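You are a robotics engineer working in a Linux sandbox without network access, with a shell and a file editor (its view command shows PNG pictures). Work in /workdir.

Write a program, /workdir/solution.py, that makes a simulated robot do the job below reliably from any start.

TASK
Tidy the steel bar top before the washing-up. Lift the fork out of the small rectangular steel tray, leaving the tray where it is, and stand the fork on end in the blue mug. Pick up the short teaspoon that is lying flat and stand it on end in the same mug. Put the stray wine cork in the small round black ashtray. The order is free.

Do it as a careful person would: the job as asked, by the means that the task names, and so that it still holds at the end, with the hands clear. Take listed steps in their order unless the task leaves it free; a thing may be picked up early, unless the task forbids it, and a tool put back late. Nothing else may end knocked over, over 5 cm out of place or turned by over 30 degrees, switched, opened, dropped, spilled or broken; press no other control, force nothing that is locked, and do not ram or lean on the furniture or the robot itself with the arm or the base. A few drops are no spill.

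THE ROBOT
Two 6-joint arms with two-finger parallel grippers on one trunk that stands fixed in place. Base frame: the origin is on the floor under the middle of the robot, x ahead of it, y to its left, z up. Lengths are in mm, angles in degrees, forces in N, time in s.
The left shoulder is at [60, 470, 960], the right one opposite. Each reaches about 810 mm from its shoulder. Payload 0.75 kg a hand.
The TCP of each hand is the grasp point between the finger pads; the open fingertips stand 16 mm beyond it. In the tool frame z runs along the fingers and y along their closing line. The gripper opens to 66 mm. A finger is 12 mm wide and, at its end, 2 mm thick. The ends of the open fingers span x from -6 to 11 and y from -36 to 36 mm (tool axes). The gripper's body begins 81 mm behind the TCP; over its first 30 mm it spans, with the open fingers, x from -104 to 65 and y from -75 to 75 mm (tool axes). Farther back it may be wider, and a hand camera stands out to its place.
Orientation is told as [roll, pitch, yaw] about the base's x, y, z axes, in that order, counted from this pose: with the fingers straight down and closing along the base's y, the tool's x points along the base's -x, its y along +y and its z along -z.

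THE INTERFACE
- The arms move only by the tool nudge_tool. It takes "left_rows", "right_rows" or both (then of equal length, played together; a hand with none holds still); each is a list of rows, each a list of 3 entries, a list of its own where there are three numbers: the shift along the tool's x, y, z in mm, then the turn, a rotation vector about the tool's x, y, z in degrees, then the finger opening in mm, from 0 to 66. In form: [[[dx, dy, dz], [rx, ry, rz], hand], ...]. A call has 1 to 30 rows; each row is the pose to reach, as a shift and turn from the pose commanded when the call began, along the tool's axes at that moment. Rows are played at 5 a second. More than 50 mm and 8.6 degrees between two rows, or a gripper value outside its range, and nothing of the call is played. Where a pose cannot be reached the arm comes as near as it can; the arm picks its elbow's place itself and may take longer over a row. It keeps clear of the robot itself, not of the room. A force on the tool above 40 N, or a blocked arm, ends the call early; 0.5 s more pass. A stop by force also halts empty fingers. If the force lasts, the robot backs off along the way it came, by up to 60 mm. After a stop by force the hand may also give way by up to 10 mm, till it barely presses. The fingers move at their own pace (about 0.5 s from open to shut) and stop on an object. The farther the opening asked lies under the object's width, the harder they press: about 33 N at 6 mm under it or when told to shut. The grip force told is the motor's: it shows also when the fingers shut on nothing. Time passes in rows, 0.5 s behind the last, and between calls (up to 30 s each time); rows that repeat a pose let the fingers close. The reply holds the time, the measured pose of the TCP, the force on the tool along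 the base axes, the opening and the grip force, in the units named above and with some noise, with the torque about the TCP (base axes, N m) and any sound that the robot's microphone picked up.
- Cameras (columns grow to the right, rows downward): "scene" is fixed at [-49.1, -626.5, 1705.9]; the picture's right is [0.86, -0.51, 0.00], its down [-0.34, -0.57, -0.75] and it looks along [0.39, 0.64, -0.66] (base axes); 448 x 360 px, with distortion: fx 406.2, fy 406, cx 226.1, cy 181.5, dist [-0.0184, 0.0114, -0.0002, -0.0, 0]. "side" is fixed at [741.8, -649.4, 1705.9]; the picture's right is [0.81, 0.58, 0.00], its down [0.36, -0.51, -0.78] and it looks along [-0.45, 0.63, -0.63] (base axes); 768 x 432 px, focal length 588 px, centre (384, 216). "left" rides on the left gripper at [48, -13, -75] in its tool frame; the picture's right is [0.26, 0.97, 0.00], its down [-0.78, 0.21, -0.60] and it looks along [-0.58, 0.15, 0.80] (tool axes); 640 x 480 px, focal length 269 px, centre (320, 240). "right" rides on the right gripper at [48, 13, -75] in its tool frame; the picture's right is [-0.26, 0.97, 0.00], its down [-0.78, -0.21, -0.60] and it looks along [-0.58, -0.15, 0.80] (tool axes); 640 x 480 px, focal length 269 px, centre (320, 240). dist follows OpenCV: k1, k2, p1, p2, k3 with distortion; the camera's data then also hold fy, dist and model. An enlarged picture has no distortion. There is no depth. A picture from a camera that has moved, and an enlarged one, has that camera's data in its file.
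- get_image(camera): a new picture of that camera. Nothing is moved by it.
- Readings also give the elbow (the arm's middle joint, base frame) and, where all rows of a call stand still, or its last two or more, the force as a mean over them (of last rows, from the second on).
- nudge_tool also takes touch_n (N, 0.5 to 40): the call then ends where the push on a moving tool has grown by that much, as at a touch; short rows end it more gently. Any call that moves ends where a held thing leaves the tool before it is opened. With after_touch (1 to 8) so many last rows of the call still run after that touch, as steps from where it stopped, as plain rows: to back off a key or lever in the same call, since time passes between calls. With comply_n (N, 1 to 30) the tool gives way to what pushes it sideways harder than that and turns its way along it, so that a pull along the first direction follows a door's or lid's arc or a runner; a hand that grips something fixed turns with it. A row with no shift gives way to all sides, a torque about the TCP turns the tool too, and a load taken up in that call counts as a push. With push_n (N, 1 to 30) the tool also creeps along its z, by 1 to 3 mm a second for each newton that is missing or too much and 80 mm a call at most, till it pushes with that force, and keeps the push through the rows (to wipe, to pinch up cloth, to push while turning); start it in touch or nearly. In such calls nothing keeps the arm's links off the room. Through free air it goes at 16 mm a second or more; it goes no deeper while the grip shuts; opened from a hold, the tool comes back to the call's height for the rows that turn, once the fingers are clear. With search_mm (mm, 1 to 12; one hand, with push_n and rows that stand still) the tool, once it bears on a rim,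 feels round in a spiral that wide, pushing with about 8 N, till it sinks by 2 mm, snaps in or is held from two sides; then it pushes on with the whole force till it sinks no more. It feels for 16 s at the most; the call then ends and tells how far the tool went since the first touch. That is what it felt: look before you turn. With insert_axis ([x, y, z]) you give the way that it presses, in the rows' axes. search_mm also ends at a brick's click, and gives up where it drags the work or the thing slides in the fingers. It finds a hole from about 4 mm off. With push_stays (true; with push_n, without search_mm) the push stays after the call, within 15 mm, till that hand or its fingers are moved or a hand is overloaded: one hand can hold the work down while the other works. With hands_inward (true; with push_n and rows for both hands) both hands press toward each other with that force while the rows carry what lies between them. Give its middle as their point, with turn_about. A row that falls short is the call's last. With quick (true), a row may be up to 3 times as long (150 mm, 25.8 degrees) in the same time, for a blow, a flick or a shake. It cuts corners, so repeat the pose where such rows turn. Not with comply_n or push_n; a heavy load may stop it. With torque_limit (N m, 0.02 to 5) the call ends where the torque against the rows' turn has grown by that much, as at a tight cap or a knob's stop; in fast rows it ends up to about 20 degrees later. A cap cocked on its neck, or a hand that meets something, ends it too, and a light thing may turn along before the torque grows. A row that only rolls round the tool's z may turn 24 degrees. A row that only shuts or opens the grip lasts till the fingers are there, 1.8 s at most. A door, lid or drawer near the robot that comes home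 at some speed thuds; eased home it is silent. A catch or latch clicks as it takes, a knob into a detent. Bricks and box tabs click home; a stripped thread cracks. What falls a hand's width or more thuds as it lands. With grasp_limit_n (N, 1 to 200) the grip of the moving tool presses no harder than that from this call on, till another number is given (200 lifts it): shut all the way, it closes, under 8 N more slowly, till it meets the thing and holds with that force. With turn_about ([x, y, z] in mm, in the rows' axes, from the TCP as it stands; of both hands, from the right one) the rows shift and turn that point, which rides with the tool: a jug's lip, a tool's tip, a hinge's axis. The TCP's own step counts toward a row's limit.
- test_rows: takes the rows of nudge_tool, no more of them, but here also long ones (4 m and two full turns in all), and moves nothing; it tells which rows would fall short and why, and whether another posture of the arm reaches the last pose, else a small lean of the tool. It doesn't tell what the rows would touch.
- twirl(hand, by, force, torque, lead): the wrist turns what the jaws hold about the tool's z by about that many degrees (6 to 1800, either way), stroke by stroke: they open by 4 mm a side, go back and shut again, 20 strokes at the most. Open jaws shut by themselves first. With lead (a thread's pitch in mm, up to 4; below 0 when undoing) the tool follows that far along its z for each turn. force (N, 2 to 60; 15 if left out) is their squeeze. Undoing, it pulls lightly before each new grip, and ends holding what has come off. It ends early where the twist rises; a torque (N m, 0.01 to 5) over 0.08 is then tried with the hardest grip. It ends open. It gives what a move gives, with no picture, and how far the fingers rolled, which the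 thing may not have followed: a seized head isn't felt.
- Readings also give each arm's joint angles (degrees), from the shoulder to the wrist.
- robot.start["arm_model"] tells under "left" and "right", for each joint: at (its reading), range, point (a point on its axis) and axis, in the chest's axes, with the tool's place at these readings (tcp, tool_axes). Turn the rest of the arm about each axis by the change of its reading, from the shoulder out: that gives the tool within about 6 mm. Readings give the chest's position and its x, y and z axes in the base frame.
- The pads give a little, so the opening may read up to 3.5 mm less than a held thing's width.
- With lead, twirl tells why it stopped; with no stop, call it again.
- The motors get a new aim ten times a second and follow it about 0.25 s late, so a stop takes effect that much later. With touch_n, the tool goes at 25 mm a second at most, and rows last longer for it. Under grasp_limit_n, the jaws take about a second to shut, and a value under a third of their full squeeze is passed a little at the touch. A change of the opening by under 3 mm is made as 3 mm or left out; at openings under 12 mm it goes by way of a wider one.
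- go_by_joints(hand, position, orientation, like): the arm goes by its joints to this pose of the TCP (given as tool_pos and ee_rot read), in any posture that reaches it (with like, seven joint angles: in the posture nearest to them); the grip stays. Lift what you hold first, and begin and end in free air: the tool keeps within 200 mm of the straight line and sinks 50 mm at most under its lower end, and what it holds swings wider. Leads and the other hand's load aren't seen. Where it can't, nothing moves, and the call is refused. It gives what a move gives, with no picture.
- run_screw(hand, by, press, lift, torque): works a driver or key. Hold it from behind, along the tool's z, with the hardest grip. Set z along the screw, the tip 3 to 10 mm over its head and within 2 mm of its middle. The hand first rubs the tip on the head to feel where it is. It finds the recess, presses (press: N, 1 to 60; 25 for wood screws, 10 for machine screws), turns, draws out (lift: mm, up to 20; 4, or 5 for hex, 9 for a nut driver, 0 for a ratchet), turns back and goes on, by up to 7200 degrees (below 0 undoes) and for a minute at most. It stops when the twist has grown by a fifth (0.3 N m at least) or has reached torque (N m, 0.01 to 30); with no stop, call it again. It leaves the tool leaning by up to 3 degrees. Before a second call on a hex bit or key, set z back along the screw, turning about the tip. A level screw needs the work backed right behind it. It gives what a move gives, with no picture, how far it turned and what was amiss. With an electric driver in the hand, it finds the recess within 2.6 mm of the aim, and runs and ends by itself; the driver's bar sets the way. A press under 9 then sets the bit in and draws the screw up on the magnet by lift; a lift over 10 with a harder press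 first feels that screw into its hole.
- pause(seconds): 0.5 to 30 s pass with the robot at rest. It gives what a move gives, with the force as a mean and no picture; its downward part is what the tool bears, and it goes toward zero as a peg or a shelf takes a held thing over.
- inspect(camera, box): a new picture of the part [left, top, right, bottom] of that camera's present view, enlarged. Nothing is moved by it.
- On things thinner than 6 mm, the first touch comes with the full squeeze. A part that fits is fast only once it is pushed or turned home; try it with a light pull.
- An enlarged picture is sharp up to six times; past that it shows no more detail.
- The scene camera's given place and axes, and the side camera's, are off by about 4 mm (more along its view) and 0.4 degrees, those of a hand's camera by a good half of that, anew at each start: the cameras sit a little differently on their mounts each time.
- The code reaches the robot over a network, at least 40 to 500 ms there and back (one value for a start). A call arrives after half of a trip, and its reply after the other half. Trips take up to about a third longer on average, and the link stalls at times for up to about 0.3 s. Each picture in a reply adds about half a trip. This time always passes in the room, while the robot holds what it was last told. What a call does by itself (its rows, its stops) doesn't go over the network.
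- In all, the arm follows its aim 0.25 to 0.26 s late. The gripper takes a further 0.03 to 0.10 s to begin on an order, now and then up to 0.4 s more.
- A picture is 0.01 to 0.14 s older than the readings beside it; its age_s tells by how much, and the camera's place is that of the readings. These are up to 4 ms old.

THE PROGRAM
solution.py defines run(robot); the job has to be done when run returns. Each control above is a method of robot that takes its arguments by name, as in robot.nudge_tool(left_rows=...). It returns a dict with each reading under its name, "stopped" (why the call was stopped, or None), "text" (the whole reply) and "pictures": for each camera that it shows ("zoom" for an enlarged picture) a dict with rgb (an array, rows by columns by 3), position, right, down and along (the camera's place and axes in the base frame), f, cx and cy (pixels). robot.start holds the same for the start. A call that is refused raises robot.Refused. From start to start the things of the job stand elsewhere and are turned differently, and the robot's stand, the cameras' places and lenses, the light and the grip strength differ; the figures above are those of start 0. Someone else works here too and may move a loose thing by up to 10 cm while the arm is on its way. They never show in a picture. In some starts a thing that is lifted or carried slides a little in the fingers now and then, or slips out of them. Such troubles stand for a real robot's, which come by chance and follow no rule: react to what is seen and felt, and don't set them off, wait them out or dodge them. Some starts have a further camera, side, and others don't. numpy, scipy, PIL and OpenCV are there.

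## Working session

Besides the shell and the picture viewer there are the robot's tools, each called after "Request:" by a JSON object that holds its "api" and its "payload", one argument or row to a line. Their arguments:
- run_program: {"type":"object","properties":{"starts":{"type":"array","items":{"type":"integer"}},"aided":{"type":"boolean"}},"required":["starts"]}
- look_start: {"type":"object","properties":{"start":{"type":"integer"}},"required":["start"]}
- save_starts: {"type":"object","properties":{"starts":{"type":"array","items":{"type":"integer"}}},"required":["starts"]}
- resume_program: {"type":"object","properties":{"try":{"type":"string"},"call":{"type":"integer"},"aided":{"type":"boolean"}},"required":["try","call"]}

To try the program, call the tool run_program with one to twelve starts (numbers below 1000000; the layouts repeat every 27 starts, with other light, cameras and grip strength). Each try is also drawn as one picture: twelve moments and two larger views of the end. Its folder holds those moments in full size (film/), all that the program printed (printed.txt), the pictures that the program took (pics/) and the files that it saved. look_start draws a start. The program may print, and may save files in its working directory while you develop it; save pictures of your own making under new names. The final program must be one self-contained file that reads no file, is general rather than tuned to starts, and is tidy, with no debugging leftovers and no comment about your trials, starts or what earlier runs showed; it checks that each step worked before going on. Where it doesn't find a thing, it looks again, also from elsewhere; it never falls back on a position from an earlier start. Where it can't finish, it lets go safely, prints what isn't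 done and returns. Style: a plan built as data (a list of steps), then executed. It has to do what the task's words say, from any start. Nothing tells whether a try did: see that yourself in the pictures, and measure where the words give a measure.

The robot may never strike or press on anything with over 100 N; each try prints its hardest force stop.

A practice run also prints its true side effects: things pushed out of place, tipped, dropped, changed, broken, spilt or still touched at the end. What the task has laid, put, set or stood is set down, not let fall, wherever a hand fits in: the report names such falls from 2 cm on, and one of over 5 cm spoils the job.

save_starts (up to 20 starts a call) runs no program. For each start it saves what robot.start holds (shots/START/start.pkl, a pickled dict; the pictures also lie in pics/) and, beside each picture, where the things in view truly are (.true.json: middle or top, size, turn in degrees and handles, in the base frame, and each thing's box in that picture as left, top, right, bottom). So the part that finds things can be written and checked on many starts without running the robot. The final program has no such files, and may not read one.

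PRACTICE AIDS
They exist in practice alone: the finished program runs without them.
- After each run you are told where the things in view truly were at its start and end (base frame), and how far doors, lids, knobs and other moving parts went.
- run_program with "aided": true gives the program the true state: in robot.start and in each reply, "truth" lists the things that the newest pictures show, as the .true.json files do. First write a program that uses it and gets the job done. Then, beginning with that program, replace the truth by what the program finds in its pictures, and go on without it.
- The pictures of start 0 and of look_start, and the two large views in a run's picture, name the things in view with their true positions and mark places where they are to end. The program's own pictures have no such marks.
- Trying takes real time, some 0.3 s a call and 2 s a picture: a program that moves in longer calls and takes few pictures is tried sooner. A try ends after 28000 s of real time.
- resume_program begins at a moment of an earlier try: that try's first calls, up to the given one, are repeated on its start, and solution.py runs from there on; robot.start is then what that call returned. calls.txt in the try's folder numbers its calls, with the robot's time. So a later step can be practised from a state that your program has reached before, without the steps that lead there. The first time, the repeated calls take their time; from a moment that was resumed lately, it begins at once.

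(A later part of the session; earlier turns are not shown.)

```bash
cd /workdir && cat src/c_kin.py src/d_view.py src/f_plan.py
```

```text
# ---------------------------------------------------------------------------- the arms

SHOULDERS = {"left": np.array([60.0, 470.0, 960.0]), "right": np.array([60.0, -470.0, 960.0])}
UPPER_ARM, UPPER_ARM_BEND, FOREARM, HAND = 305.85, 11.23, 300.0, 199.75
JOINT_MIN = np.array([-120, -60, 34, -169, -99, -169])
JOINT_MAX = np.array([120, 64, 165, 169, 120, 169])
JOINT_WEIGHT = np.array([1.5, 1.5, 1.0, 0.5, 0.6, 0.3])    # how much a degree of each joint counts
OPEN = 66.0
FINGERTIP, FINGERTIP_HALF = 16.0, 6.0
# A finger's sections along the tool: z, from x, to x, thickness.
FINGER = ((16, -6, 6, 2), (3, -10, 8, 7), (-10, -14, 10, 12), (-25, -19, 12, 19),
          (-45, -26, 15, 32), (-62, -30, 19, 38))
PALM = [(x, y, -101, 22) for x in (-22, 0) for y in (-56, -19, 19, 56)] + [
    (-82, 0, -110, 30), (-50, 0, -110, 22), (0, 0, -140, 32), (0, 0, -170, 34), (0, 0, -200, 36)]
BODY_MARGIN = 7.0


def hand_camera(hand):
    """The pose of a hand's camera in the tool frame; its axes are right, down and along."""
    side = 1 if hand == "right" else -1
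    return shift(48, 13 * side, -75) @ turn(Z, 90 + 15.15 * side) @ turn(X, -36.6)


def finger_corners(gap, side):
    return np.array([(x, side * (gap / 2 + y), z) for z, x0, x1, thick in FINGER
                     for x in (x0, x1) for y in (0, thick)])


def links(shoulder, joints):
    """The poses of the forearm (at the elbow) and of the tool."""
    waist, lift, bend, roll, pitch, spin = np.moveaxis(joints, -1, 0)
    elbow = (shift(*shoulder) @ turn(Z, waist) @ turn(Y, lift + UPPER_ARM_BEND) @ shift(z=UPPER_ARM)
             @ turn(Y, bend - UPPER_ARM_BEND))
    return elbow, elbow @ shift(z=FOREARM) @ turn(Z, roll) @ turn(Y, pitch) @ turn(Z, spin) @ shift(z=HAND)


def solve(shoulder, tool, flip, spare=0):
    """The joints for tool poses, the wrist bent one way or the other (flip: 1, -1); NaN if none."""
    x, y, z = np.moveaxis(tool[..., :3, 3] - HAND * tool[..., :3, 2] - shoulder, -1, 0)
    cosine = (x * x + y * y + z * z - UPPER_ARM ** 2 - FOREARM ** 2) / (2 * UPPER_ARM * FOREARM)
    bend = np.arccos(np.clip(cosine, -1, 1))
    lift = np.arctan2(np.hypot(x, y), z) - np.arctan2(FOREARM * np.sin(bend),
                                                      UPPER_ARM + FOREARM * np.cos(bend))
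    waist = np.arctan2(y, x)
    wrist = turn(Y, -np.degrees(lift + bend)) @ turn(Z, -np.degrees(waist)) @ tool
    joints = np.degrees(np.stack([
        waist, lift, bend, np.arctan2(flip * wrist[..., 1, 2], flip * wrist[..., 0, 2]),
        flip * np.arccos(np.clip(wrist[..., 2, 2], -1, 1)),
        np.arctan2(flip * wrist[..., 2, 1], -flip * wrist[..., 2, 0])], -1))
    joints += [0, -UPPER_ARM_BEND, UPPER_ARM_BEND, 0, 0, 0]
    joints[((joints < JOINT_MIN - spare) | (joints > JOINT_MAX + spare)).any(-1)] = np.nan
    return joints


def arm_balls(hand, shoulder, joints, gap):
    """Balls that cover the fingers, then the rest of the arm."""
    elbow, tool = links(shoulder, joints)
    fingers = np.vstack([finger_corners(gap, side) for side in (-1, 1)])
    camera = hand_camera(hand)[:3, 3]
    palm = np.array(PALM + [(*camera, 17), (28, camera[1], -90, 14)], float)
    forearm = np.array([(0, 0, z, 36 if z > 150 else 42 - z / 10) for z in range(0, 300, 40)], float)
    body = np.concatenate([carry(tool, palm), carry(elbow, forearm)], -2) + [0, 0, 0, BODY_MARGIN]
    return carry(tool, np.c_[fingers, np.zeros(len(fingers))]), body


def give(joints):
    """How far each joint rests beyond its command, and how far it trails in the direction that it last moved."""
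    reach = norm((links(np.zeros(3), joints)[0] @ shift(z=FOREARM))[:2, 3]) / 500
    return np.array([0, 1.96 * reach - 0.76, 0, 0, 0.14, 0]), np.array([0.13, 0.8 * reach + 0.33, 0.38, 0.17, 0.23, 0.2])


def travel(start, end):
    return norm((end - start) * JOINT_WEIGHT, axis=-1)



# ---------------------------------------------------------------------------- pictures

STEP = 1.5      # between the cells of a picture laid flat


@dataclass
class View:
    """A picture with its camera's lens and pose, and with what the robot itself hides in it."""
    rgb: np.ndarray
    lens: np.ndarray
    pose: np.ndarray
    free: np.ndarray    # 1 at the pixels that the camera's own fingers leave free
    arms: np.ndarray    # balls

    def pixels(self, points):
        ray = transform(inverse(self.pose), points) @ self.lens.T
        depth = ray[..., 2:]
        return np.where(depth > 10, ray[..., :2] / np.maximum(depth, 10), -99).astype(np.float32)

    def sample(self, image, points):
        return look_up(image, self.pixels(points))

    def sees(self, points, blockers):
        eye = self.pose[..., None, :3, 3]
        balls = np.vstack([self.arms, blockers])
        sight, offset = np.float32(points - eye), np.float32(balls[:, :3] - eye)
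        ahead = sight @ np.swapaxes(offset, -1, -2)
        length = (sight ** 2).sum(-1)[..., None]
        part = np.clip(ahead / length, 0, 1)
        miss = (offset ** 2).sum(-1)[..., None, :] - part * (2 * ahead - part * length)
        return (self.sample(self.free, points) > 0.99) & (miss > balls[:, 3] ** 2).all(-1)


def look_up(image, pixels):
    values = cv2.remap(image, pixels.reshape(-1, pixels.shape[-2], 2), None, cv2.INTER_LINEAR)
    return values.reshape(pixels.shape[:-1] + image.shape[2:])


def blur(image, sigma):
    return cv2.GaussianBlur(image, (0, 0), sigma)


def onto_plane(eye, points, z):
    """Where the lines of sight through the points meet a level plane."""
    sight = points - eye
    return eye[:2] + sight[..., :2] * (z - eye[2]) / np.minimum(sight[..., 2:], -1)


def told_pose(picture):
    pose = shift(*picture["position"])
    pose[:3, :3] = np.transpose([picture["right"], picture["down"], picture["along"]])
    return pose


def make_view(picture, pose, arms):
    lens = np.array([[picture["f"], 0, picture["cx"] - 0.5],
                     [0, picture.get("fy", picture["f"]), picture["cy"] - 0.5], [0, 0, 1]])
    rgb = cv2.undistort(picture["rgb"], lens, np.array(picture.get("dist", [0.0] * 5)))
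    free = np.pad(np.ones(np.subtract(rgb.shape[:2], 6), np.float32), 3)
    return View(rgb, lens, pose, free, arms)


def without_fingers(view, hand, gap):
    """The view of a hand's camera, with its own fingers marked."""
    on_tool = replace(view, pose=hand_camera(hand))
    free = np.pad(np.ones(np.subtract(view.free.shape, 6), np.float32), 3)
    for side in (-1, 1):
        hull = cv2.convexHull(on_tool.pixels(finger_corners(gap, side)).astype(np.int32))
        cv2.fillConvexPoly(free, hull, 0)
        cv2.polylines(free, [hull], True, 0, 14)
    return replace(view, free=free)


@dataclass
class Pattern:
    """Points by which a thing is known, the way they run, and their weights for the cues edge, tint and busy."""
    points: np.ndarray
    along: np.ndarray
    weight: np.ndarray

    def __getitem__(self, which):
        return Pattern(self.points[which], self.along[which], self.weight[which])


def pattern_of(lines):
    """The pattern made of lines of points, each given with its weights."""
    parts = [(points, np.gradient(points, axis=0), np.tile(weight, (len(points), 1))) for points, weight in lines]
    return Pattern(*(np.float32(np.concatenate(part)) for part in zip(*parts)))


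def straight(start, end, step):
    return np.linspace(start, end, max(2, round(norm(np.subtract(end, start)) / step)))


class Layer:
    """A view laid flat onto a level plane: a field of edge directions, of a tint and of how busy it is."""

    def __init__(self, view, area, z, blockers, tint=(0, 0, 0), surround=15):
        self.eye, self.corner, self.z = view.pose[:3, 3], np.min(area, 1), z
        x, y = (np.arange(low, high, STEP) for low, high in area)
        points = np.stack(np.broadcast_arrays(x[:, None], y, z), -1)
        seen = view.sees(points[2::4, 2::4], blockers).astype(np.float32)
        seen = cv2.erode(cv2.resize(seen, (len(y), len(x))), np.ones((3, 3))) > 0.99
        steep = norm(points[..., :2] - self.eye[:2], axis=-1) < 2.2 * (self.eye[2] - z)
        self.seen = np.float32(seen & steep)
        pixels_per_step = STEP * view.lens[0, 0] / max(1.3 * (self.eye[2] - z), 100)
        colour = view.sample(blur(np.float32(view.rgb), max(0.6, pixels_per_step / 2)), points)
        grey = blur(np.log(colour.mean(-1) + 40), 0.6)
        slope = (cv2.Sobel(grey, cv2.CV_32F, 0, 1) + 1j * cv2.Sobel(grey, cv2.CV_32F, 1, 0)) / 8
        edges = -slope ** 2 / (abs(slope) * (abs(slope) + 0.03) + 1e-9)
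        tinted = self.excess(np.log(colour + 20) @ np.float32(tint), surround)
        self.field = np.float32(np.dstack([self.excess(edges.real, 10), self.excess(edges.imag, 10),
                                           tinted / (abs(tinted) + 0.2), self.excess(abs(edges), surround)]))

    def excess(self, image, surround):
        """What an image has over its surroundings, where it is seen."""
        mean = blur(image * self.seen, surround / STEP) / (blur(self.seen, surround / STEP) + 1e-3)
        return (image - mean) * self.seen

    def cells(self, points):
        return np.float32((onto_plane(self.eye, points, self.z) - self.corner)[..., ::-1] / STEP)

    def cues(self, field, pattern, poses):
        """The three cues at each point of a pattern, for each of its poses."""
        cells = self.cells(transform(poses, pattern.points))
        y, x = np.moveaxis(self.cells(transform(poses, pattern.points + pattern.along)) - cells, -1, 0)
        values = look_up(field, cells)
        values[..., 1] = (values[..., 0] * (x * x - y * y) + values[..., 1] * 2 * x * y) / (x * x + y * y + 1e-6)
        return values[..., 1:]

    def match(self, field, pattern, poses):
        return np.tensordot(self.cues(field, pattern, poses), pattern.weight)


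def climb(score, best, spread, rounds, count=120):
    """Seeks the highest score near a first guess, by ever narrower random trials."""
    random = np.random.default_rng(0)
    for _ in range(rounds):
        trials = random.multivariate_normal(best, spread, count)
        trials[0] = best
        steps = trials[np.argsort(-score(trials))[:count // 6]] - best
        best, spread = best + steps.mean(0), 0.7 * steps.T @ steps / len(steps) + 0.2 * spread
    return score(best[None])[0], best


def slopes(function, at):
    """The derivatives of a function by each of its arguments, along the last axis."""
    return np.stack([(function(at + step) - function(at - step)) / 0.02 for step in 0.01 * np.eye(len(at))], -1)


# ---------------------------------------------------------------------------- planning

DOWN = turn(Y, 180)        # the tool with its fingers straight down
TIGHT, ROOMY = 4.0, 20.0   # clearance that is needed, and that is wanted
HOVER = 55.0
WITHDRAWAL = ((20, 6), (32, 42))     # up and back from where the fingers have let go
GRIP_PLACES = {"teaspoon": (-36, -44, -30), "fork": (-42, -30, -54)}
NOWHERE = np.zeros((1, 4))


@dataclass
class Options:
    """Poses to choose from, with what speaks against each."""
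    poses: np.ndarray
    cost: np.ndarray

    def __getitem__(self, which):
        return Options(self.poses[which], self.cost[which])


@dataclass
class Space:
    """What one arm has to keep clear of, with the finger opening and the load that it has."""
    hand: str
    shoulder: np.ndarray
    least_bend: float
    things: dict
    gap: float
    other_arm: np.ndarray
    load: np.ndarray = None
    margin: float = 0.0

    def clearance(self, joints, on_top=False):
        """The least distance from anything; on_top lets the fingers touch the bar's top."""
        fingers, body = arm_balls(self.hand, self.shoulder, joints, self.gap)
        parts = [body, fingers]
        if self.load is not None:
            parts.append(carry(links(self.shoulder, joints)[1], self.load))
        balls = np.concatenate(parts, -2).astype(np.float32)
        gaps = room_distance(balls[..., :3], self.things) - balls[..., 3]
        raised = body if on_top else balls
        outer = np.concatenate([body, balls[..., body.shape[-2]::6, :]], -2)
        apart = (cdist(outer[..., :3].reshape(-1, 3), self.other_arm[:, :3]) - self.other_arm[:, 3]).min(1)
        return np.minimum.reduce([gaps.min(-1), (raised[..., 2] - raised[..., 3]).min(-1) - TOP,
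                                  (apart.reshape(outer.shape[:-1]) - outer[..., 3]).min(-1) - ROOMY]) - self.margin

    def strain(self, joints):
        """The cost of a nearly straight elbow."""
        bend = joints[..., 2] - self.least_bend
        return np.maximum(14 - bend, 0) ** 2 / 12 + np.maximum(-bend, 0) ** 2

    def strokes(self, tools, on_top=True):
        """Which series of tool poses the arm can follow, in either wrist posture: index, joints, cost."""
        joints = np.concatenate([solve(self.shoulder, tools, flip) for flip in (1, -1)])
        step = np.nan_to_num(abs(np.diff(joints, axis=1)), nan=999).max((1, 2), initial=0)
        usable = np.flatnonzero((step < 25) & ~np.isnan(joints).any((1, 2)))
        joints = joints[usable]
        clearance = self.clearance(joints, on_top).min(1)
        cost = (np.maximum(ROOMY - clearance, 0) ** 2 / 8 + self.strain(joints).max(1)
                + np.maximum(18 - abs(joints[..., 4]).min(1), 0) ** 2 / 8)
        clear = clearance > TIGHT
        return usable[clear] % len(tools), joints[clear], cost[clear]

    def takings(self, tools):
        """The ways to come down along the fingers to these tool poses."""
        return self.strokes(tools[:, None] @ shift(z=np.array([-HOVER, -HOVER / 2, 0])))

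    def placings(self, goals, rise, grip):
        """The ways to lower a piece, held by this grip, to its goals and then to draw the fingers off."""
        up, back = np.transpose([(rise, 0), (rise / 2, 0), (2, 0), WITHDRAWAL[-1]])
        which, joints, cost = self.strokes(shift(z=up) @ goals.poses[:, None] @ grip @ shift(z=-back))
        return which, joints, cost + goals.cost[which]

    def route(self, start, goal):
        """A curve of joints that keeps clear of everything, and any load low over the bar's top."""
        def curves(bends, count):
            t = np.linspace(0, 1, count)[:, None]
            bent = 6.75 * t * (1 - t) * np.hstack([1 - t, t]) @ bends.reshape(-1, 2, 6)
            return np.clip(start + t * (goal - start) + bent,
                           np.minimum(JOINT_MIN, start), np.maximum(JOINT_MAX, start))

        def score(bends):
            joints = curves(bends, 26)
            clearance = self.clearance(joints[:, 1:-1])
            cost = (travel(joints[:, 1:], joints[:, :-1]).sum(1) / 5 + self.strain(joints).mean(1)
                    + (np.maximum(1.5 * ROOMY - clearance, 0) ** 3).mean(1) / 100
                    + 5 * np.maximum(wanted - clearance, 0).max(1))
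            if self.load is not None:
                middle = transform(links(self.shoulder, joints)[1], self.load[:, :3]).mean(-2)
                astray = np.maximum(np.min(STEEL, 1) + 40 - middle[..., :2], 0).sum(-1)
                cost += (astray / 2 + (middle[..., 2] - TOP) / 5).mean(1)
            return -cost

        straight = curves(np.zeros(12), 80)[0]
        clearance = self.clearance(straight)
        wanted = min(ROOMY, clearance[0] - 1, clearance[-1] - 1)
        if (self.load is None or travel(start, goal) < 15) and clearance.min() > wanted:
            return straight
        for reach in (8, 16, 30):
            spread = np.diag(np.tile(reach / np.sqrt(JOINT_WEIGHT), 2) ** 2)
            joints = curves(climb(score, np.zeros(12), spread, 14, 60)[1], 80)[0]
            if self.clearance(joints).min() > min(2 * TIGHT, wanted - 2):
                return joints
        raise Setback(f"the {self.hand} arm has no free way")


def viewpoints(hand, target, distances):
    """Tool poses that show a point in the free part of the hand's picture."""
    around, slant, spin, distance = grid(range(0, 360, 30), (6, 18, 30, 42, 52), range(0, 360, 30), distances)
    gaze = hand_camera(hand) @ turn(X, 24)
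    sight = turn(Z, around) @ turn(Y, slant) @ turn(Z, spin) @ DOWN @ shift(z=-distance)
    return Options(shift(*target) @ sight @ inverse(gaze), (slant / 8) ** 2 + (distance - distances[0]) / 12)


def grasps(name):
    """Ways to pinch a lying piece: tool poses in its frame, with the fingertips on the top."""
    if name == "cork":
        x, tilt, lean, spin = grid([0], range(-45, 46, 15), range(-20, 21, 10), (0, 180))
        cost = (tilt / 12) ** 2 + (lean / 3) ** 2
    else:
        x, tilt, lean, spin = grid(GRIP_PLACES[name], range(-48, 49, 8), (-8, 0, 8), (0, 180))
        cost = (tilt / 12) ** 2 + (lean / 1.2) ** 2 + abs(x - GRIP_PLACES[name][0]) / 2
    half_width, height = SHAPES[name].section(x)
    tool = shift(x, 0, height) @ turn(X, lean) @ turn(Y, -tilt) @ turn(Z, spin) @ DOWN
    lowest = FINGERTIP_HALF * abs(tool[:, 2, 0]) + (half_width + 4) * abs(tool[:, 2, 1])
    depth = (height - lowest) / -tool[:, 2, 2]
    return Options(tool @ shift(z=depth - FINGERTIP), cost)


def standing_in(name, vessel):
    """Poses of a utensil standing head down, in the frame of its vessel."""
    piece = SHAPES[name]
    spin, lean = grid(range(0, 360, 10), (-10, 0, 8, 16, 22))
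    foot = shift(-piece.along[-1], 0, -piece.height[-1])
    middle = piece.section(piece.along[-1] - 90)[1] - piece.height[-1]
    back = 45 * np.tan(np.radians(lean)) - middle / 2
    poses = turn(Z, spin) @ shift(-back, 0, SHAPES[vessel].floor) @ turn(Y, lean) @ turn(Z, 180) @ turn(Y, 90) @ foot
    return Options(poses, ((lean - 10) / 5) ** 2)


def leaning_in(name, vessel):
    """Poses that a utensil may settle in against the rim of its vessel, in that one's frame."""
    dish, piece = SHAPES[vessel], SHAPES[name]
    place, swing, lean = grid(range(0, 360, 3), range(-45, 46, 15), range(16, 45, 4))
    within = (dish.height - dish.floor) / np.cos(np.radians(np.minimum(lean, 36)))
    rim = turn(Z, place) @ shift(dish.width / 2 - dish.wall - 2, 0, dish.height)
    return rim @ turn(Z, swing) @ turn(Y, lean + 90) @ shift(within - piece.along[-1], 0, -6)


def rolling_in(name, vessel):
    """Poses that a round piece may settle in on the floor of its vessel, in that one's frame."""
    x, y, spin = grid(range(-9, 10, 3), range(-15, 16, 3), range(0, 180, 10))
    return turn(Z, spin) @ shift(x, y, SHAPES[vessel].floor)


def lying_in(name, vessel):
    """Poses of a round piece lying in the middle of its vessel, in that one's frame."""
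    spin, roll = grid(range(0, 360, 15), range(-20, 21, 10))
    radius = SHAPES[name].height[0]
    poses = shift(z=SHAPES[vessel].floor + radius) @ turn(Z, spin) @ turn(X, roll) @ shift(z=-radius)
    return Options(poses, (roll / 5) ** 2)


def free_places(name, things):
    """Poses in which a piece can lie on the bar's top, well away from its edges and from everything."""
    x, y, spin = grid(range(-70, 140, 50), range(-20, 420, 50), range(0, 360, 30))
    poses = shift(x, y, TOP) @ turn(Z, spin)
    balls = carry(poses, SHAPES[name].balls())
    clear = (room_distance(balls[..., :3], things) - balls[..., 3]).min(1) > ROOMY
    return poses[clear & (balls[..., :2] > np.min(STEEL, 1) + ROOMY).all((1, 2))]
```

```bash
cd /workdir && cat src/e_calib.py src/g_arm.py dev.py; cat t35.py t36.py
```

```text
# ---------------------------------------------------------------------------- calibration

RIB_TOP = TOP + 1
RIB_AREA = ((-260, 360), (-520, 1040))


def ribs():
    """Each rib's outer end, its direction towards that end, and its length."""
    for centre, begin, ends in RIB_FANS:
        for end in np.array(ends):
            radius = norm(end - centre)
            yield end, (end - centre) / radius, radius - max(begin, 0.42 * radius)


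def rib_pattern():
    lines = [(*line, 0.5) for line in BAR_EDGES]
    for end, way, length in ribs():
        lines += [(end - length * way, end, 1), (end + 8 * way, end + 26 * way, -1)]
    return pattern_of((straight((*start, RIB_TOP), (*end, RIB_TOP), 9), (edge, 0, 0)) for start, end, edge in lines)


def rib_guess(view, spread, blockers):
    """The error of the camera's pose, within its spread, that lays the ribs onto the picture."""
    def moves(errors):
        return view.pose @ inverse(view.pose @ twist(errors))

    def flat(error):
        return onto_plane(layer.eye, transform(moves(error), pattern.points), RIB_TOP)

    def score(field):
        return lambda errors: (1.5 * layer.match(field, pattern, moves(errors))
                               - (errors @ weight * errors).sum(1) / 2)

    layer, pattern, weight = Layer(view, RIB_AREA, RIB_TOP, blockers), rib_pattern(), inverse(spread)
    pattern = pattern[look_up(cv2.dilate(layer.seen, np.ones((31, 31))), layer.cells(pattern.points)) > 0]
    if len(pattern.points) < 30:
        return np.zeros(6)
    slope = slopes(flat, np.zeros(6)).reshape(-1, 6)
    metric = slope.T @ slope / len(pattern.points)     # an error's mean square shift of the ribs
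    doubt = np.sqrt(np.trace(metric @ spread))
    trials = np.random.default_rng(0).multivariate_normal(np.zeros(6), spread, 4000 if doubt > 12 else 200)
    trials = trials[np.argsort(-score(blur(layer.field, 2.7))(trials))]
    fine, found = score(blur(layer.field, 1.7)), []
    while len(trials) and len(found) < 6:
        found.append(climb(fine, trials[0], inverse(weight + metric / 25), 16))
        apart = trials - trials[0]
        trials = trials[(apart @ metric * apart).sum(1) > 14 ** 2]
    return max(found, key=lambda result: result[0])[1]


def rib_marks(view, blockers):
    """Where the picture shows stretches and ends of ribs: places, directions measured, and offsets."""
    def contrast(places, ways, along, across, averaged):
        normals = ways[:, [1, 0, 2]] * [-1, 1, 0]
        points = (places[:, None, None] + along[:, None, None] * ways[:, None, None]
                  + across[:, None] * normals[:, None, None])
        eye = view.pose[:3, 3]
        seen = (view.sees(points[:, [0, 0, -1, -1], [0, -1, 0, -1]], blockers).all(1)
                & (norm(places[:, :2] - eye[:2], axis=1) < 1.8 * (eye[2] - TOP)))
        patches = view.sample(grey, points)
        patches = patches.mean(1) if averaged else patches
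        return np.sqrt(2 * abs(gaussian_filter1d(patches, 1, order=1)) + 0.003), seen, normals

    def peaks(profiles, kernel, reach):
        middle = profiles.shape[1] // 2
        fit = correlate1d(profiles, kernel)[:, middle - 2 * reach:middle + 2 * reach + 1]
        offset = fit.argmax(1) / 2 - reach
        return offset, (fit.max(1) > 0.04) & (abs(offset) < reach)

    grey = np.log(np.float32(view.rgb).mean(-1) + 40)
    stretches = [((*(end - back * way), RIB_TOP), (*way, 0), back == 16)
                 for end, way, length in ribs() for back in np.arange(16, length - 10, 25)]
    places, ways, outermost = map(np.array, zip(*stretches))
    profiles, seen, normals = contrast(places, ways, np.arange(-12, 13), np.arange(-28, 29) / 2, True)
    width = abs(np.arange(-16, 17) / 2)
    rib, flat = (width < 4.6) * np.where(width > 2.5, 1, 0.6), width > 5.4
    offsets, clear = peaks(profiles, rib / rib.sum() - flat / flat.sum(), 5)
    clear &= seen
    ends = places + 16 * ways + offsets[:, None] * normals
    profiles, end_seen, _ = contrast(ends, ways, np.arange(-36, 37) / 2, np.arange(-12, 13) / 2, False)
    overhangs, ending = peaks(profiles.mean(2), -np.sign(np.arange(-16, 17)) / 16, 9)
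    ending &= end_seen & clear & outermost
    return (np.vstack([places[clear], ends[ending]]), np.vstack([normals[clear], ways[ending]]),
            np.r_[offsets[clear], overhangs[ending]], seen.sum())


def fit_ribs(view, spread, blockers):
    """The error of the camera's pose and its new spread, or None if the ribs do not tell."""
    def misfit(error):
        pose = view.pose @ twist(error)
        seen_at = onto_plane(pose[:3, 3], transform(pose, rays), RIB_TOP)
        return np.r_[((seen_at - places[:, :2]) * ways[:, :2]).sum(1) / 1.5, prior @ error]

    guess = rib_guess(view, spread, blockers)
    guessed = replace(view, pose=view.pose @ twist(guess))
    places, ways, offsets, expected = rib_marks(guessed, blockers)
    rays = transform(inverse(guessed.pose), places + offsets[:, None] * ways)
    prior = np.linalg.cholesky(inverse(spread)).T
    fit = least_squares(misfit, guess, loss="soft_l1")
    agreeing = abs(fit.fun[:-6]) < 1.2
    if agreeing.sum() < max(12, 0.4 * expected) or norm(fit.fun[-6:]) > 6:
        return None
    slope = slopes(misfit, fit.x)[:-6][agreeing]
    return fit.x, inverse(inverse(spread) + slope.T @ slope / 3)


class Calibration:
    """A Kalman filter for the bar's place, the arms' joint errors and the cameras' mounting errors."""
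    DOUBTS = {"bar": (80, 90),
              "left joints": (1.2, 1.2, 1.2, 3, 3, 3), "right joints": (1.2, 1.2, 1.2, 3, 3, 3),
              "left": (0.25,) * 3 + (2,) * 3, "right": (0.25,) * 3 + (2,) * 3,
              "scene": (0.4,) * 3 + (4, 4, 8), "side": (0.4,) * 3 + (4, 4, 8)}
    SCATTER = np.diag([0.2] * 3 + [1.4] * 3) ** 2      # of a hand's camera, from picture to picture
    WITHIN_REACH = (470, -200)                         # the middle of the search for the bar

    def __init__(self):
        self.labels = np.array([name for name, doubts in self.DOUBTS.items() for _ in doubts])
        self.reset()

    def reset(self):
        self.spread = np.diag(np.concatenate(list(self.DOUBTS.values()))) ** 2
        self.state = np.zeros(len(self.labels))
        self.state[self.labels == "bar"] = self.WITHIN_REACH
        self.fits = dict.fromkeys(self.DOUBTS, 0)

    def shoulder(self, hand):
        return SHOULDERS[hand] - [*self.state[self.labels == "bar"], 0]

    def joint_errors(self, hand):
        return self.state[self.labels == f"{hand} joints"]

    def camera_pose(self, camera, told, joints, state=None):
        state = self.state if state is None else state
        if camera in HANDS:
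            errors = state[self.labels == f"{camera} joints"]
            read, true = links(SHOULDERS[camera], np.array([joints, joints + errors]))[1]
            told = true @ inverse(read) @ told
        return shift(*-state[self.labels == "bar"]) @ told @ twist(state[self.labels == camera])

    def learn(self, view, camera, told, joints, blockers):
        """Takes in what the ribs tell about a picture's camera; gives the view with its true pose."""
        slope = slopes(lambda state: untwist(inverse(view.pose) @ self.camera_pose(camera, told, joints, state)),
                       self.state)
        spread = slope @ self.spread @ slope.T + self.SCATTER * (1 if camera in HANDS else 0.02)
        fit = fit_ribs(view, spread, blockers)
        if fit is None:
            return view
        error, remaining = fit
        gain = self.spread @ slope.T @ inverse(spread)
        self.state = self.state + gain @ error
        self.spread = self.spread - gain @ (spread - remaining) @ gain.T
        self.fits[camera] += 1
        self.fits["bar"] += 1
        return replace(view, pose=view.pose @ twist(error))


# ---------------------------------------------------------------------------- moving

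REST = np.array([0.0, -25.0, 90.0, 0.0, 105.0, 0.0])
ROW_SHIFT, ROW_TURN, ROWS_PER_CALL = 36.0, 6.6, 28


class Arm:
    """Moves one arm along paths of true joints, with allowance for its errors, sag and play."""

    def __init__(self, robot, hand, calibration):
        self.robot, self.hand, self.calibration = robot, hand, calibration
        self.slack = np.zeros(6)    # where each joint stands within its play, from -1 to 1
        self.opening = OPEN
        self.load = None            # the name of what the fingers hold, and its pose in the tool frame
        self.least_bend = 44.0      # with a straighter elbow, friction reads as a force on the tool
        self.note(robot.start)

    def note(self, reply):
        mirror = -1 if self.hand == "left" else 1
        self.readings = np.delete(reply[f"{self.hand}_joint angles"], 2) * [mirror, 1, 1, mirror, 1, mirror]
        self.gap = reply[f"{self.hand}_finger_gap"]
        self.borne = reply[f"{self.hand}_contact_force"][2]

    @property
    def shoulder(self):
        return self.calibration.shoulder(self.hand)

    @property
    def joints(self):
        return self.readings + self.calibration.joint_errors(self.hand)

    @property
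    def tool(self):
        return links(self.shoulder, self.joints)[1]

    def balls(self):
        fingers, body = arm_balls(self.hand, self.shoulder, self.joints, self.gap)
        upper_arm = np.linspace([*self.shoulder, 50], [*body[len(PALM) + 2, :3], 45], 6)
        return np.vstack([fingers.reshape(-1, 4, 4).mean(1) + [0, 0, 0, 17], body, upper_arm])

    def aim(self, joints):
        """The tool pose to command so that the joints come to rest as given."""
        sag, play = give(joints)
        return links(self.shoulder, joints - self.calibration.joint_errors(self.hand) - sag + play * self.slack)[1]

    def send(self, moves):
        """Plays poses that are given relative to the present command."""
        rows = [[move[3:], move[:3], float(self.opening)] for move in untwist(np.array(moves)).tolist()]
        try:
            reply = self.robot.nudge_tool(**{f"{self.hand}_rows": rows})
        except self.robot.Refused as refusal:
            raise Setback(f"the {self.hand} arm refused a move: {refusal}") from refusal
        self.note(reply)
        if reply["stopped"]:
            self.slack = np.zeros(6)
            if "force" in reply["stopped"] and self.joints[2] < self.least_bend + 3:
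                self.least_bend += 4
            raise Setback(f"the {self.hand} arm stopped: {reply['stopped']}")

    def play(self, steps):
        start, before, moves = inverse(self.aim(self.joints)), self.joints, []
        for joints in steps:
            self.slack = np.clip(self.slack + np.clip(3 * (joints - before) / give(joints)[1], -0.6, 0.6), -1, 1)
            moves.append(start @ self.aim(joints))
            before = joints
        self.send(moves)

    def follow(self, path, pace=1.0):
        """Goes along a dense path, easing in and out; tells whether the joints have kept to it."""
        steps = untwist(inverse(links(self.shoulder, path[:-1])[1]) @ links(self.shoulder, path[1:])[1])
        rows = np.maximum.reduce([norm(steps[:, 3:], axis=1) / ROW_SHIFT, norm(steps[:, :3], axis=1) / ROW_TURN,
                                  abs(np.diff(path, axis=0)).max(1) / 10]) / pace
        rows = np.r_[0, rows.cumsum()]
        speeds = np.ones(int(rows[-1]) + 4)
        speeds[[0, -1]], speeds[[1, -2]] = 0.25, 0.65
        marks = speeds.cumsum() / speeds.sum() * rows[-1]
        steps = np.transpose([np.interp(marks, rows, joint) for joint in path.T])
        for part in np.array_split(steps, 1 + len(steps) // ROWS_PER_CALL):
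            self.play([*part, part[-1]])
            if abs(self.joints - part[-1]).max() > 8:
                return False
        return True

    def glide(self, tool, pace=0.5):
        """Goes straight to a tool pose nearby."""
        start = self.tool
        poses = start @ twist(np.linspace(0, 1, 12)[:, None] * untwist(inverse(start) @ tool))
        path = solve(self.shoulder, poses, np.sign(self.joints[4]), spare=5)
        if np.isnan(path).any() or abs(np.diff(path, axis=0)).max() > 15 or not self.follow(path, pace):
            raise Setback(f"the {self.hand} arm cannot go straight there")

    def touch_down(self, lowest):
        """Lowers the tool in small steps to a height or until it bears on something, and takes the pressure off."""
        lag = 0.0
        while self.tool[2, 3] > lowest + 1.5 and lag < (3.5 if self.borne > 12 else 11):
            height = self.tool[2, 3]
            self.send([shift(*-3 * self.tool[2, :3])] * 2)
            lag = max(0, lag + 3 - (height - self.tool[2, 3]))
        if lag > 3.5:
            self.send([shift(*(lag + 2) * self.tool[2, :3])])

    def grip(self, opening):
        self.opening = opening
        self.send([np.eye(4)] * 4)


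# ======== development shim
import pickle as _pk, time as _time, traceback as _tb
_NM={'table bin':'bin','sleeve of plastic cups':'cups','mug':'mug','ashtray':'ashtray','sausage tray':'tray','wine cork':'cork','teaspoon':'teaspoon','fork':'fork'}
_L=dict(calls=[],views=[],events=[],detects=[]); _T={}; _S={}
def _truth(r):
    for t in r.get('truth') or []:
        if t['name'] in _NM: _T[_NM[t['name']]]=t
    return {_NM[t['name']]:t for t in r.get('truth') or [] if t['name'] in _NM}
class _Rob:
    def __init__(s,r): s.r=r; s.start=r.start; s.Refused=r.Refused; _truth(r.start)
    def __getattr__(s,n):
        def call(**k):
            r=getattr(s.r,n)(**k); td=_S.get('tidier')
            _L['calls'].append(dict(name=n,args=k,reply={a:b for a,b in r.items() if a not in('pictures','truth')},truth=_truth(r),phase=_S.get('phase'),steps=_S.pop('steps',None),
                state=td and td.calibration.state.copy(),load=td and {h:a.load for h,a in td.arms.items()}))
            return r
        return call
def _wrap(cls,name,pre=None,post=None):
    f=getattr(cls,name)
    def g(self,*a,**k):
        if pre: pre(self,*a,**k)
        r=f(self,*a,**k)
        if post: post(self,r,*a,**k)
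        return r
    setattr(cls,name,g)
def _keep(self,v,camera,picture):
    arm=self.arms.get(camera)
    for e in _L['views']:
        if e['id'] is picture:
            e.update(pose=v.pose,fits=dict(self.calibration.fits)); _S.setdefault('vid',{})[id(v.rgb)]=e['n']; _S.setdefault('hold',[]).append(v.rgb); return
    if any(picture is p for p in self.whole.values()) and _L['calls']: return
    e=dict(id=picture,n=len(_L['views']),camera=camera,jpg=cv2.imencode('.jpg',v.rgb,[1,96])[1],lens=v.lens,pose=v.pose,prior=v.pose,arms=v.arms,told=told_pose(picture),joints=arm and arm.readings,gap=arm and arm.gap,
        load=arm and arm.load,truth=dict(_T),phase=_S.get('phase'),call=len(_L['calls']),things=dict(self.things),fits=dict(self.calibration.fits))
    _L['views'].append(e); _S.setdefault('vid',{})[id(v.rgb)]=e['n']; _S.setdefault('hold',[]).append(v.rgb)
_wrap(Workplace,'view',post=_keep); _wrap(Workplace,'learn',post=_keep)
_wrap(Workplace,'__init__',post=lambda s,r,*a:_S.update(tidier=s))
_wrap(Arm,'send',pre=lambda s,m:_S.setdefault('steps',(s.hand,s.joints[None],s.joints,s.slack)))
_wrap(Arm,'play',pre=lambda s,steps,**k:_S.update(steps=(s.hand,np.array(steps),s.joints,s.slack)))
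for _n in ('survey','find_bar'):
    _wrap(Workplace,_n,pre=lambda s,*a,_n=_n:_S.update(phase=_n))
for _n in ('approach','take','carry','lower','release','confirm','recover'):
    _wrap(Courier,_n,pre=lambda s,*a,_n=_n:_S.update(phase=_n+' '+s.errand.piece))
_detect=detect
def detect(name,views,area,things,*a,**k):
    if CHEAT and name in _T:
        t=_T[name]; c=np.array(t['centre'])-_S['F']; p=resting_poses(name,np.array([[c[0],c[1],t['yaw']]]),things)[0]
        p=p@shift(-18) if name=='mug' else p
    else: p=_detect(name,views,area,things,*a,**k)
    _L['detects'].append(dict(name=name,views=[_S['vid'].get(id(v.rgb)) for v in views],area=area,things=things,result=p,truth=_T.get(name),phase=_S.get('phase'),call=len(_L['calls']),args=(a,k)))
    return p
_again=detect_again
def detect_again(name,views,pose,things):
    p=_again(name,views,pose,things)
    _L['detects'].append(dict(name=name,views=[_S['vid'].get(id(v.rgb)) for v in views],area=around(pose,12),things=things,result=p,truth=_T.get(name),phase=_S.get('phase'),call=len(_L['calls']),args=pose))
    return p
_inside=detect_inside
def detect_inside(name,views,vessel,poses,things):
    p=_inside(name,views,vessel,poses,things); E=Evidence(INSIDE[name],views,around(vessel,60),things); b=vessel@poses[E.total(vessel@poses).argmax()]
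    print(name,'inside',round(float(E.score(b)),2))
    _L.setdefault('insides',[]).append(dict(name=name,views=[_S['vid'].get(id(v.rgb)) for v in views],vessel=vessel,things=things,result=p,truth=dict(_T),call=len(_L['calls'])))
    return p
_wrap(Courier,'choose',post=lambda s,r:_L['events'].append((len(_L['calls']),s.errand.piece,s.arm.hand,s.detour)))
_wrap(Courier,'take',post=lambda s,r:s.place.view(s.arm.hand,s.place.robot.get_image(camera=s.arm.hand)['pictures'][s.arm.hand]))
_attempt=attempt
def attempt(action):
    def loud():
        try: action()
        except Setback as e: raise Setback(f"[{len(_L['calls'])} {_S.get('phase')}] "+str(e)[:130])
    return _attempt(loud)
_run=run
def run(robot):
    r=_Rob(robot); t0=_time.process_time()
    if 'fork' in _T or 'tray' in _T: _L['F']=np.array(_T.get('fork',_T.get('tray'))['centre'])*[1,1,0]; _S['F']=_L['F']-[2,1.3,0]
    if CHEAT:
        Calibration.WITHIN_REACH=_S['F'][:2]+[6,-6]; Calibration.DOUBTS['bar']=(8,8)
    _L['start']={a:b for a,b in robot.start.items() if a not in('pictures',)}
    try: _run(r)
    except Exception: _tb.print_exc(limit=-4)
    finally:
        for e in _L['views']: del e['id']
        _pk.dump(_L,open('log.pkl','wb')); print('cpu',round(_time.process_time()-t0),'calls',len(_L['calls']))
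if GATHER:
    _inside2=detect_inside
    def detect_inside(name,views,vessel,poses,things):
        _inside2(name,views,vessel,poses,things)
        if norm(np.array(_T[name]['centre'])[:2]-_S['F'][:2]-vessel[:2,3])>45: return None
        E=Evidence(INSIDE[name],views,around(vessel,60),things); return vessel@poses[E.total(vessel@poses).argmax()]
    def _more(s,r):
        place=s.place; poses=leaning_in('fork','mug'); ends=transform(place.things['mug']@poses[::97],SHAPES['fork'].balls()[:1,:3])[:,0]
        arm=s.arm; keep=list(place.vain)
        if s.errand.piece=='cork':
            arm=min(place.arms.values(),key=lambda a:norm(a.shoulder-ends[0])); place.go(place.other(arm),REST)
        else: place.vain.append((arm.tool@hand_camera(arm.hand))[:3,3])
        try:
            place.face(arm,np.vstack([ends,place.balls('mug')[:,:3]]),(250,310),['mug',*place.stowed]); views=place.glance(arm,'mug')
            place.spot('mug',views,around(place.things['mug'],NEARBY)); _inside2('fork',views,place.things['mug'],poses,place.others('mug',*place.stowed))
        except Setback as e: print('more',e)
        place.vain=keep
    _wrap(Courier,'confirm',post=_more)
from data import *
# in-hand drift: the true centre in the frame of the final calibrated tool, relative to the assumed load pose
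for d in runs(sys.argv[1]):
    L=load(d); F=L['F']-[2,1.3,0]; cal=Calibration(); cal.state=L['calls'][-1]['state']; line=d[4:]
    for key,cs in groupby(enumerate(L['calls']),key=lambda ic:tuple((h,l[0]) for h,l in (ic[1]['load'] or {}).items() if l)):
        if not key: continue
        h,n=key[0]; P=[]; G=[]
        for i,c in cs:
            if c['steps'] is None or n not in c['truth'] or c['phase'].startswith('release'): continue
            T=links(cal.shoulder(h),own(h,c['reply'][h+'_joint angles'])+cal.joint_errors(h))[1]@c['load'][h][1]
            P.append(transform(inverse(T),np.array([c['truth'][n]['centre']])-F)[0]); G.append(c['reply'][h+'_finger_gap'])
        if len(P)>2: P=np.array(P); line+=f' | {n[:2]}{h[0]} {P[0].round().astype(int)}->{(P[min(len(P)-1,-7 if len(P)>8 else 2)]-P[0]).round().astype(int)},{(P[-1]-P[0]).round().astype(int)} g{G[0]:.1f}/{G[-1]:.1f}'
    print(line)
from data import *
def hovers(pats,name):
    for d in runs(pats):
        L=load(d)
        for e in L['views']:
            if e['camera'] in HANDS and e['load'] and e['load'][0]==name and e['phase'].startswith(sys.argv[3] if len(sys.argv)>3 else 'carry'): yield d,L,e
if __name__=='__main__':
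    ims=[]; name=sys.argv[2]
    for d,L,e in hovers(sys.argv[1],name):
        v=mkview(e); tool=v.pose@inverse(hand_camera(e['camera'])); P=tool@e['load'][1]; im=v.rgb.copy(); S=SHAPES[name]
        for s in(-1,1):
            for p in v.pixels(transform(P,S.line(S.along[0],S.along[-1],12,s))): cv2.circle(im,tuple(int(a) for a in p),2,(255,0,0),-1)
        im=cv2.resize(im[:,160:480],(200,300),interpolation=cv2.INTER_AREA); cv2.putText(im,d[1:3]+' '+d[9:],(2,12),0,.45,(255,255,0),1); ims.append(im)
    ims+=[ims[0]*0]*(-len(ims)%8)
    cv2.imwrite('v/a.png',np.vstack([np.hstack(ims[i:i+8]) for i in range(0,len(ims),8)])[...,::-1])
```

```bash
cd /workdir && cat tune2.py data.py t33.py; ls runs
```

```text
from t33 import *
from scipy.optimize import minimize
name=sys.argv[1]; A=INSIDE[name]; per=2; POW=.85
G=len(A.lines)//per; grp=np.concatenate([np.full(len(l[0]),i//per) for i,l in enumerate(A.lines)]); M=np.eye(G)[grp]
poses=leaning_in(name,'mug')
def one(d):
    out=[]; prev=None
    for d,L,x,inn in samples(d):
        if name=='teaspoon' and inn['fork']: continue
        ids=[i for i in x['views'] if L['views'][i]['camera']!='side']; sets=[ids]
        if prev and prev[0]==inn: sets.append(prev[1][:1]+ids)
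        prev=inn,ids
        for ids in sets:
            E=Evidence(A,[mkview(L['views'][i]) for i in ids],around(x['vessel'],60),x['things']); P=x['vessel']@poses
            c=sum(l.cues(f,E.pattern,P) for l,f in zip(E.layers,E.fields)); f=np.einsum('pnc,ng->pgc',c,M).reshape(len(P),-1)/len(grp)
            s=sum(look_up(l.seen,l.cells(transform(P,E.pattern.points))).mean(1) for l in E.layers)
            ok=None
            if inn[name]:
                tc=np.array(x['truth'][name]['centre'])-L['F']+[2,1.3,0]; ok=norm((P@shift(0,0,8))[:,:2,3]-tc[:2],axis=1)<13
            out.append((f'{d[9:]}:{ids}',np.float32(f),np.float32(s),ok))
    return out
R=sum(Pool(2).map(one,runs(sys.argv[2])),[])
w=np.array([l[1] for l in A.lines[::per]],float); size=np.repeat(M.sum(0),3)/len(grp); lam=float(sys.argv[3]); N=[]
for it in range(6):
    v=w.ravel()/(abs(w.ravel())*size).sum(); Xp=[]; sp_=[]; sn=[]
    for lab,f,s,ok in R:
        t=f@v; z=t/(s+.25)**POW; k=t.argmax()
        if ok is None: sn.append((z[k],lab)); N.append(f[k]/(s[k]+.25)**POW)
        else: sp_.append((z[k],lab,ok[k])); k=np.where(ok,t,-9).argmax(); Xp.append(f[k]/(s[k]+.25)**POW)
    print('pos',[round(float(a[0]),2) for a in sorted(sp_)][:12],len(sp_),'right',sum(a[2] for a in sp_),'neg',[round(float(a[0]),2) for a in sorted(sn)[::-1]][:10],len(sn))
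    if it==5: break
    Xp=np.array(Xp); Xn=np.array(N); sp=lambda x:np.logaddexp(0,x)
    u=minimize(lambda u:sp(u[-1]-Xp@u[:-1]).mean()+sp(Xn@u[:-1]-u[-1]).mean()+lam*(size*u[:-1]**2).sum(),np.r_[w.ravel()*20,5],method='L-BFGS-B').x
    w=u[:-1].reshape(-1,3); w=np.round(w/abs(w).max(),1)+0.
print(w.tolist()); print(sorted(sp_)[:4]); print(sorted(sn)[-4:])
from show import *
from multiprocessing import Pool
cv2.setNumThreads(1)
def err(name,p,t):
    per={'cork':180,'tray':180,'fork':360,'teaspoon':360}.get(name); a=abs((heading(p)-heading(t)+per/2)%per-per/2) if per else 0
    return norm((p-t)[:2,3]),a
def tposes(truth,F):
    out={}
    for k in SHAPES:
        if k in truth:
            t=truth[k]
            if t['centre'][2]>(975 if k=='mug' else 950): continue
            c=np.array(t['centre'])-F; p=resting_poses(k,np.array([[c[0],c[1],t['yaw']]]),out)[0]
            out[k]=p@shift(-18) if k=='mug' else p
    return out
def cases(d,name):
    """(label, view ids, area, others, true pose or None)"""
    L=load(d); F=L['F']-[2,1.3,0]; V=L['views']; out=[]; sets=[]
    if d<'009':
        sets.append(('survey',[e['n'] for e in V if e['phase']=='survey' and e['call']>0],None))
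        for e in V:
            if e['phase'].startswith('pick') and not e['load']: sets.append(('hand',[e['n']],e['phase'].split()[1]))
    else:
        seen=set()
        for x in L['detects']:
            key=tuple(x['views'])
            if key in seen or x['phase']=='find_bar': continue
            seen.add(key); sets.append((x['phase'].split()[0],list(key),None if x['phase']=='survey' else x['name']))
    for kind,ids,target in sets:
        T=tposes(V[ids[-1]]['truth'],F)
        if any(V[i]['load'] and V[i]['load'][0]==name for i in ids) or kind=='lower': continue
        if target is None: area=np.array(STEEL)
        elif target in T and (target==name or (name=='tray' and target=='fork') or (isinstance(SHAPES[name],Piece) and kind=='confirm')): area=around(T[target],110)
        else: continue
        if name not in T and (name not in V[ids[-1]]['truth']): continue
        order=list(SHAPES); oth={k:p for k,p in T.items() if k!=name and (target or order.index(k)<order.index(name))}
        t=T.get(name)
        if t is not None and not((t[:2,3]>area[:,0]-1)&(t[:2,3]<area[:,1]+1)).all(): t=None
        ids2=[i for i in ids if V[i]['camera']!='side']
        out.append((f'{d[4:]} {kind} {ids[0]}',ids2,area,oth,t))
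        if ids2!=ids and kind=='survey': out.append((f'{d[4:]} {kind}+ {ids[0]}',ids,area,oth,t))
    return L,out
def runs(pats): return [d[5:] for p in pats.split(',') for d in sorted(glob.glob('runs/'+p))]
from data import *
def samples(pats):
    for d in runs(pats):
        L=load(d); F=L['F']
        for x in L['insides']:
            if x['name']=='cork': continue
            inn={n:norm(np.array(x['truth'][n]['centre'])[:2]-F[:2]-x['vessel'][:2,3])<55 and x['truth'][n]['centre'][2]>960 for n in('teaspoon','fork')}
            yield d,L,x,inn
if __name__=='__main__':
    ims=[]
    for d,L,x,inn in samples(sys.argv[1]):
        if not inn[sys.argv[2]] or (sys.argv[2]=='teaspoon' and inn['fork']): continue
        for i in x['views'][:int(sys.argv[3])]:
            v=mkview(L['views'][i]); m=x['vessel']
            c=v.pixels(transform(m,np.array([[0,0,115.]])))[0]; r=int(125*v.lens[0,0]/norm(v.pose[:3,3]-m[:3,3]-[0,0,115]))
            im=cv2.warpAffine(v.rgb,np.float32([[110/r,0,110-c[0]*110/r],[0,110/r,110-c[1]*110/r]]),(220,220),flags=cv2.INTER_CUBIC)
            cv2.putText(im,d[9:]+' '+L['views'][i]['camera'][0]+' %.0f'%(v.pose[2,3]-TOP),(2,12),0,.45,(255,255,0),1); ims.append(im)
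    ims+=[ims[0]*0]*(-len(ims)%8)
    cv2.imwrite('v/a.png',np.vstack([np.hstack(ims[i:i+8]) for i in range(0,len(ims),8)])[...,::-1])
003_start0
004_start0
004_start4
004_start7
004_start9
005_start0
006_start0
007_start0
008_start1
008_start2
008_start3
008_start4
008_start5
008_start6
008_start7
008_start8
009_start10
009_start11
009_start12
009_start13
009_start14
009_start15
009_start16
009_start17
009_start9
010_start18
010_start19
011_start18
011_start19
011_start20
011_start21
011_start22
011_start23
011_start24
011_start25
011_start26
```

```bash
cd /workdir && python t33.py '011*' fork 1 && echo ok
```

```text
ok
```

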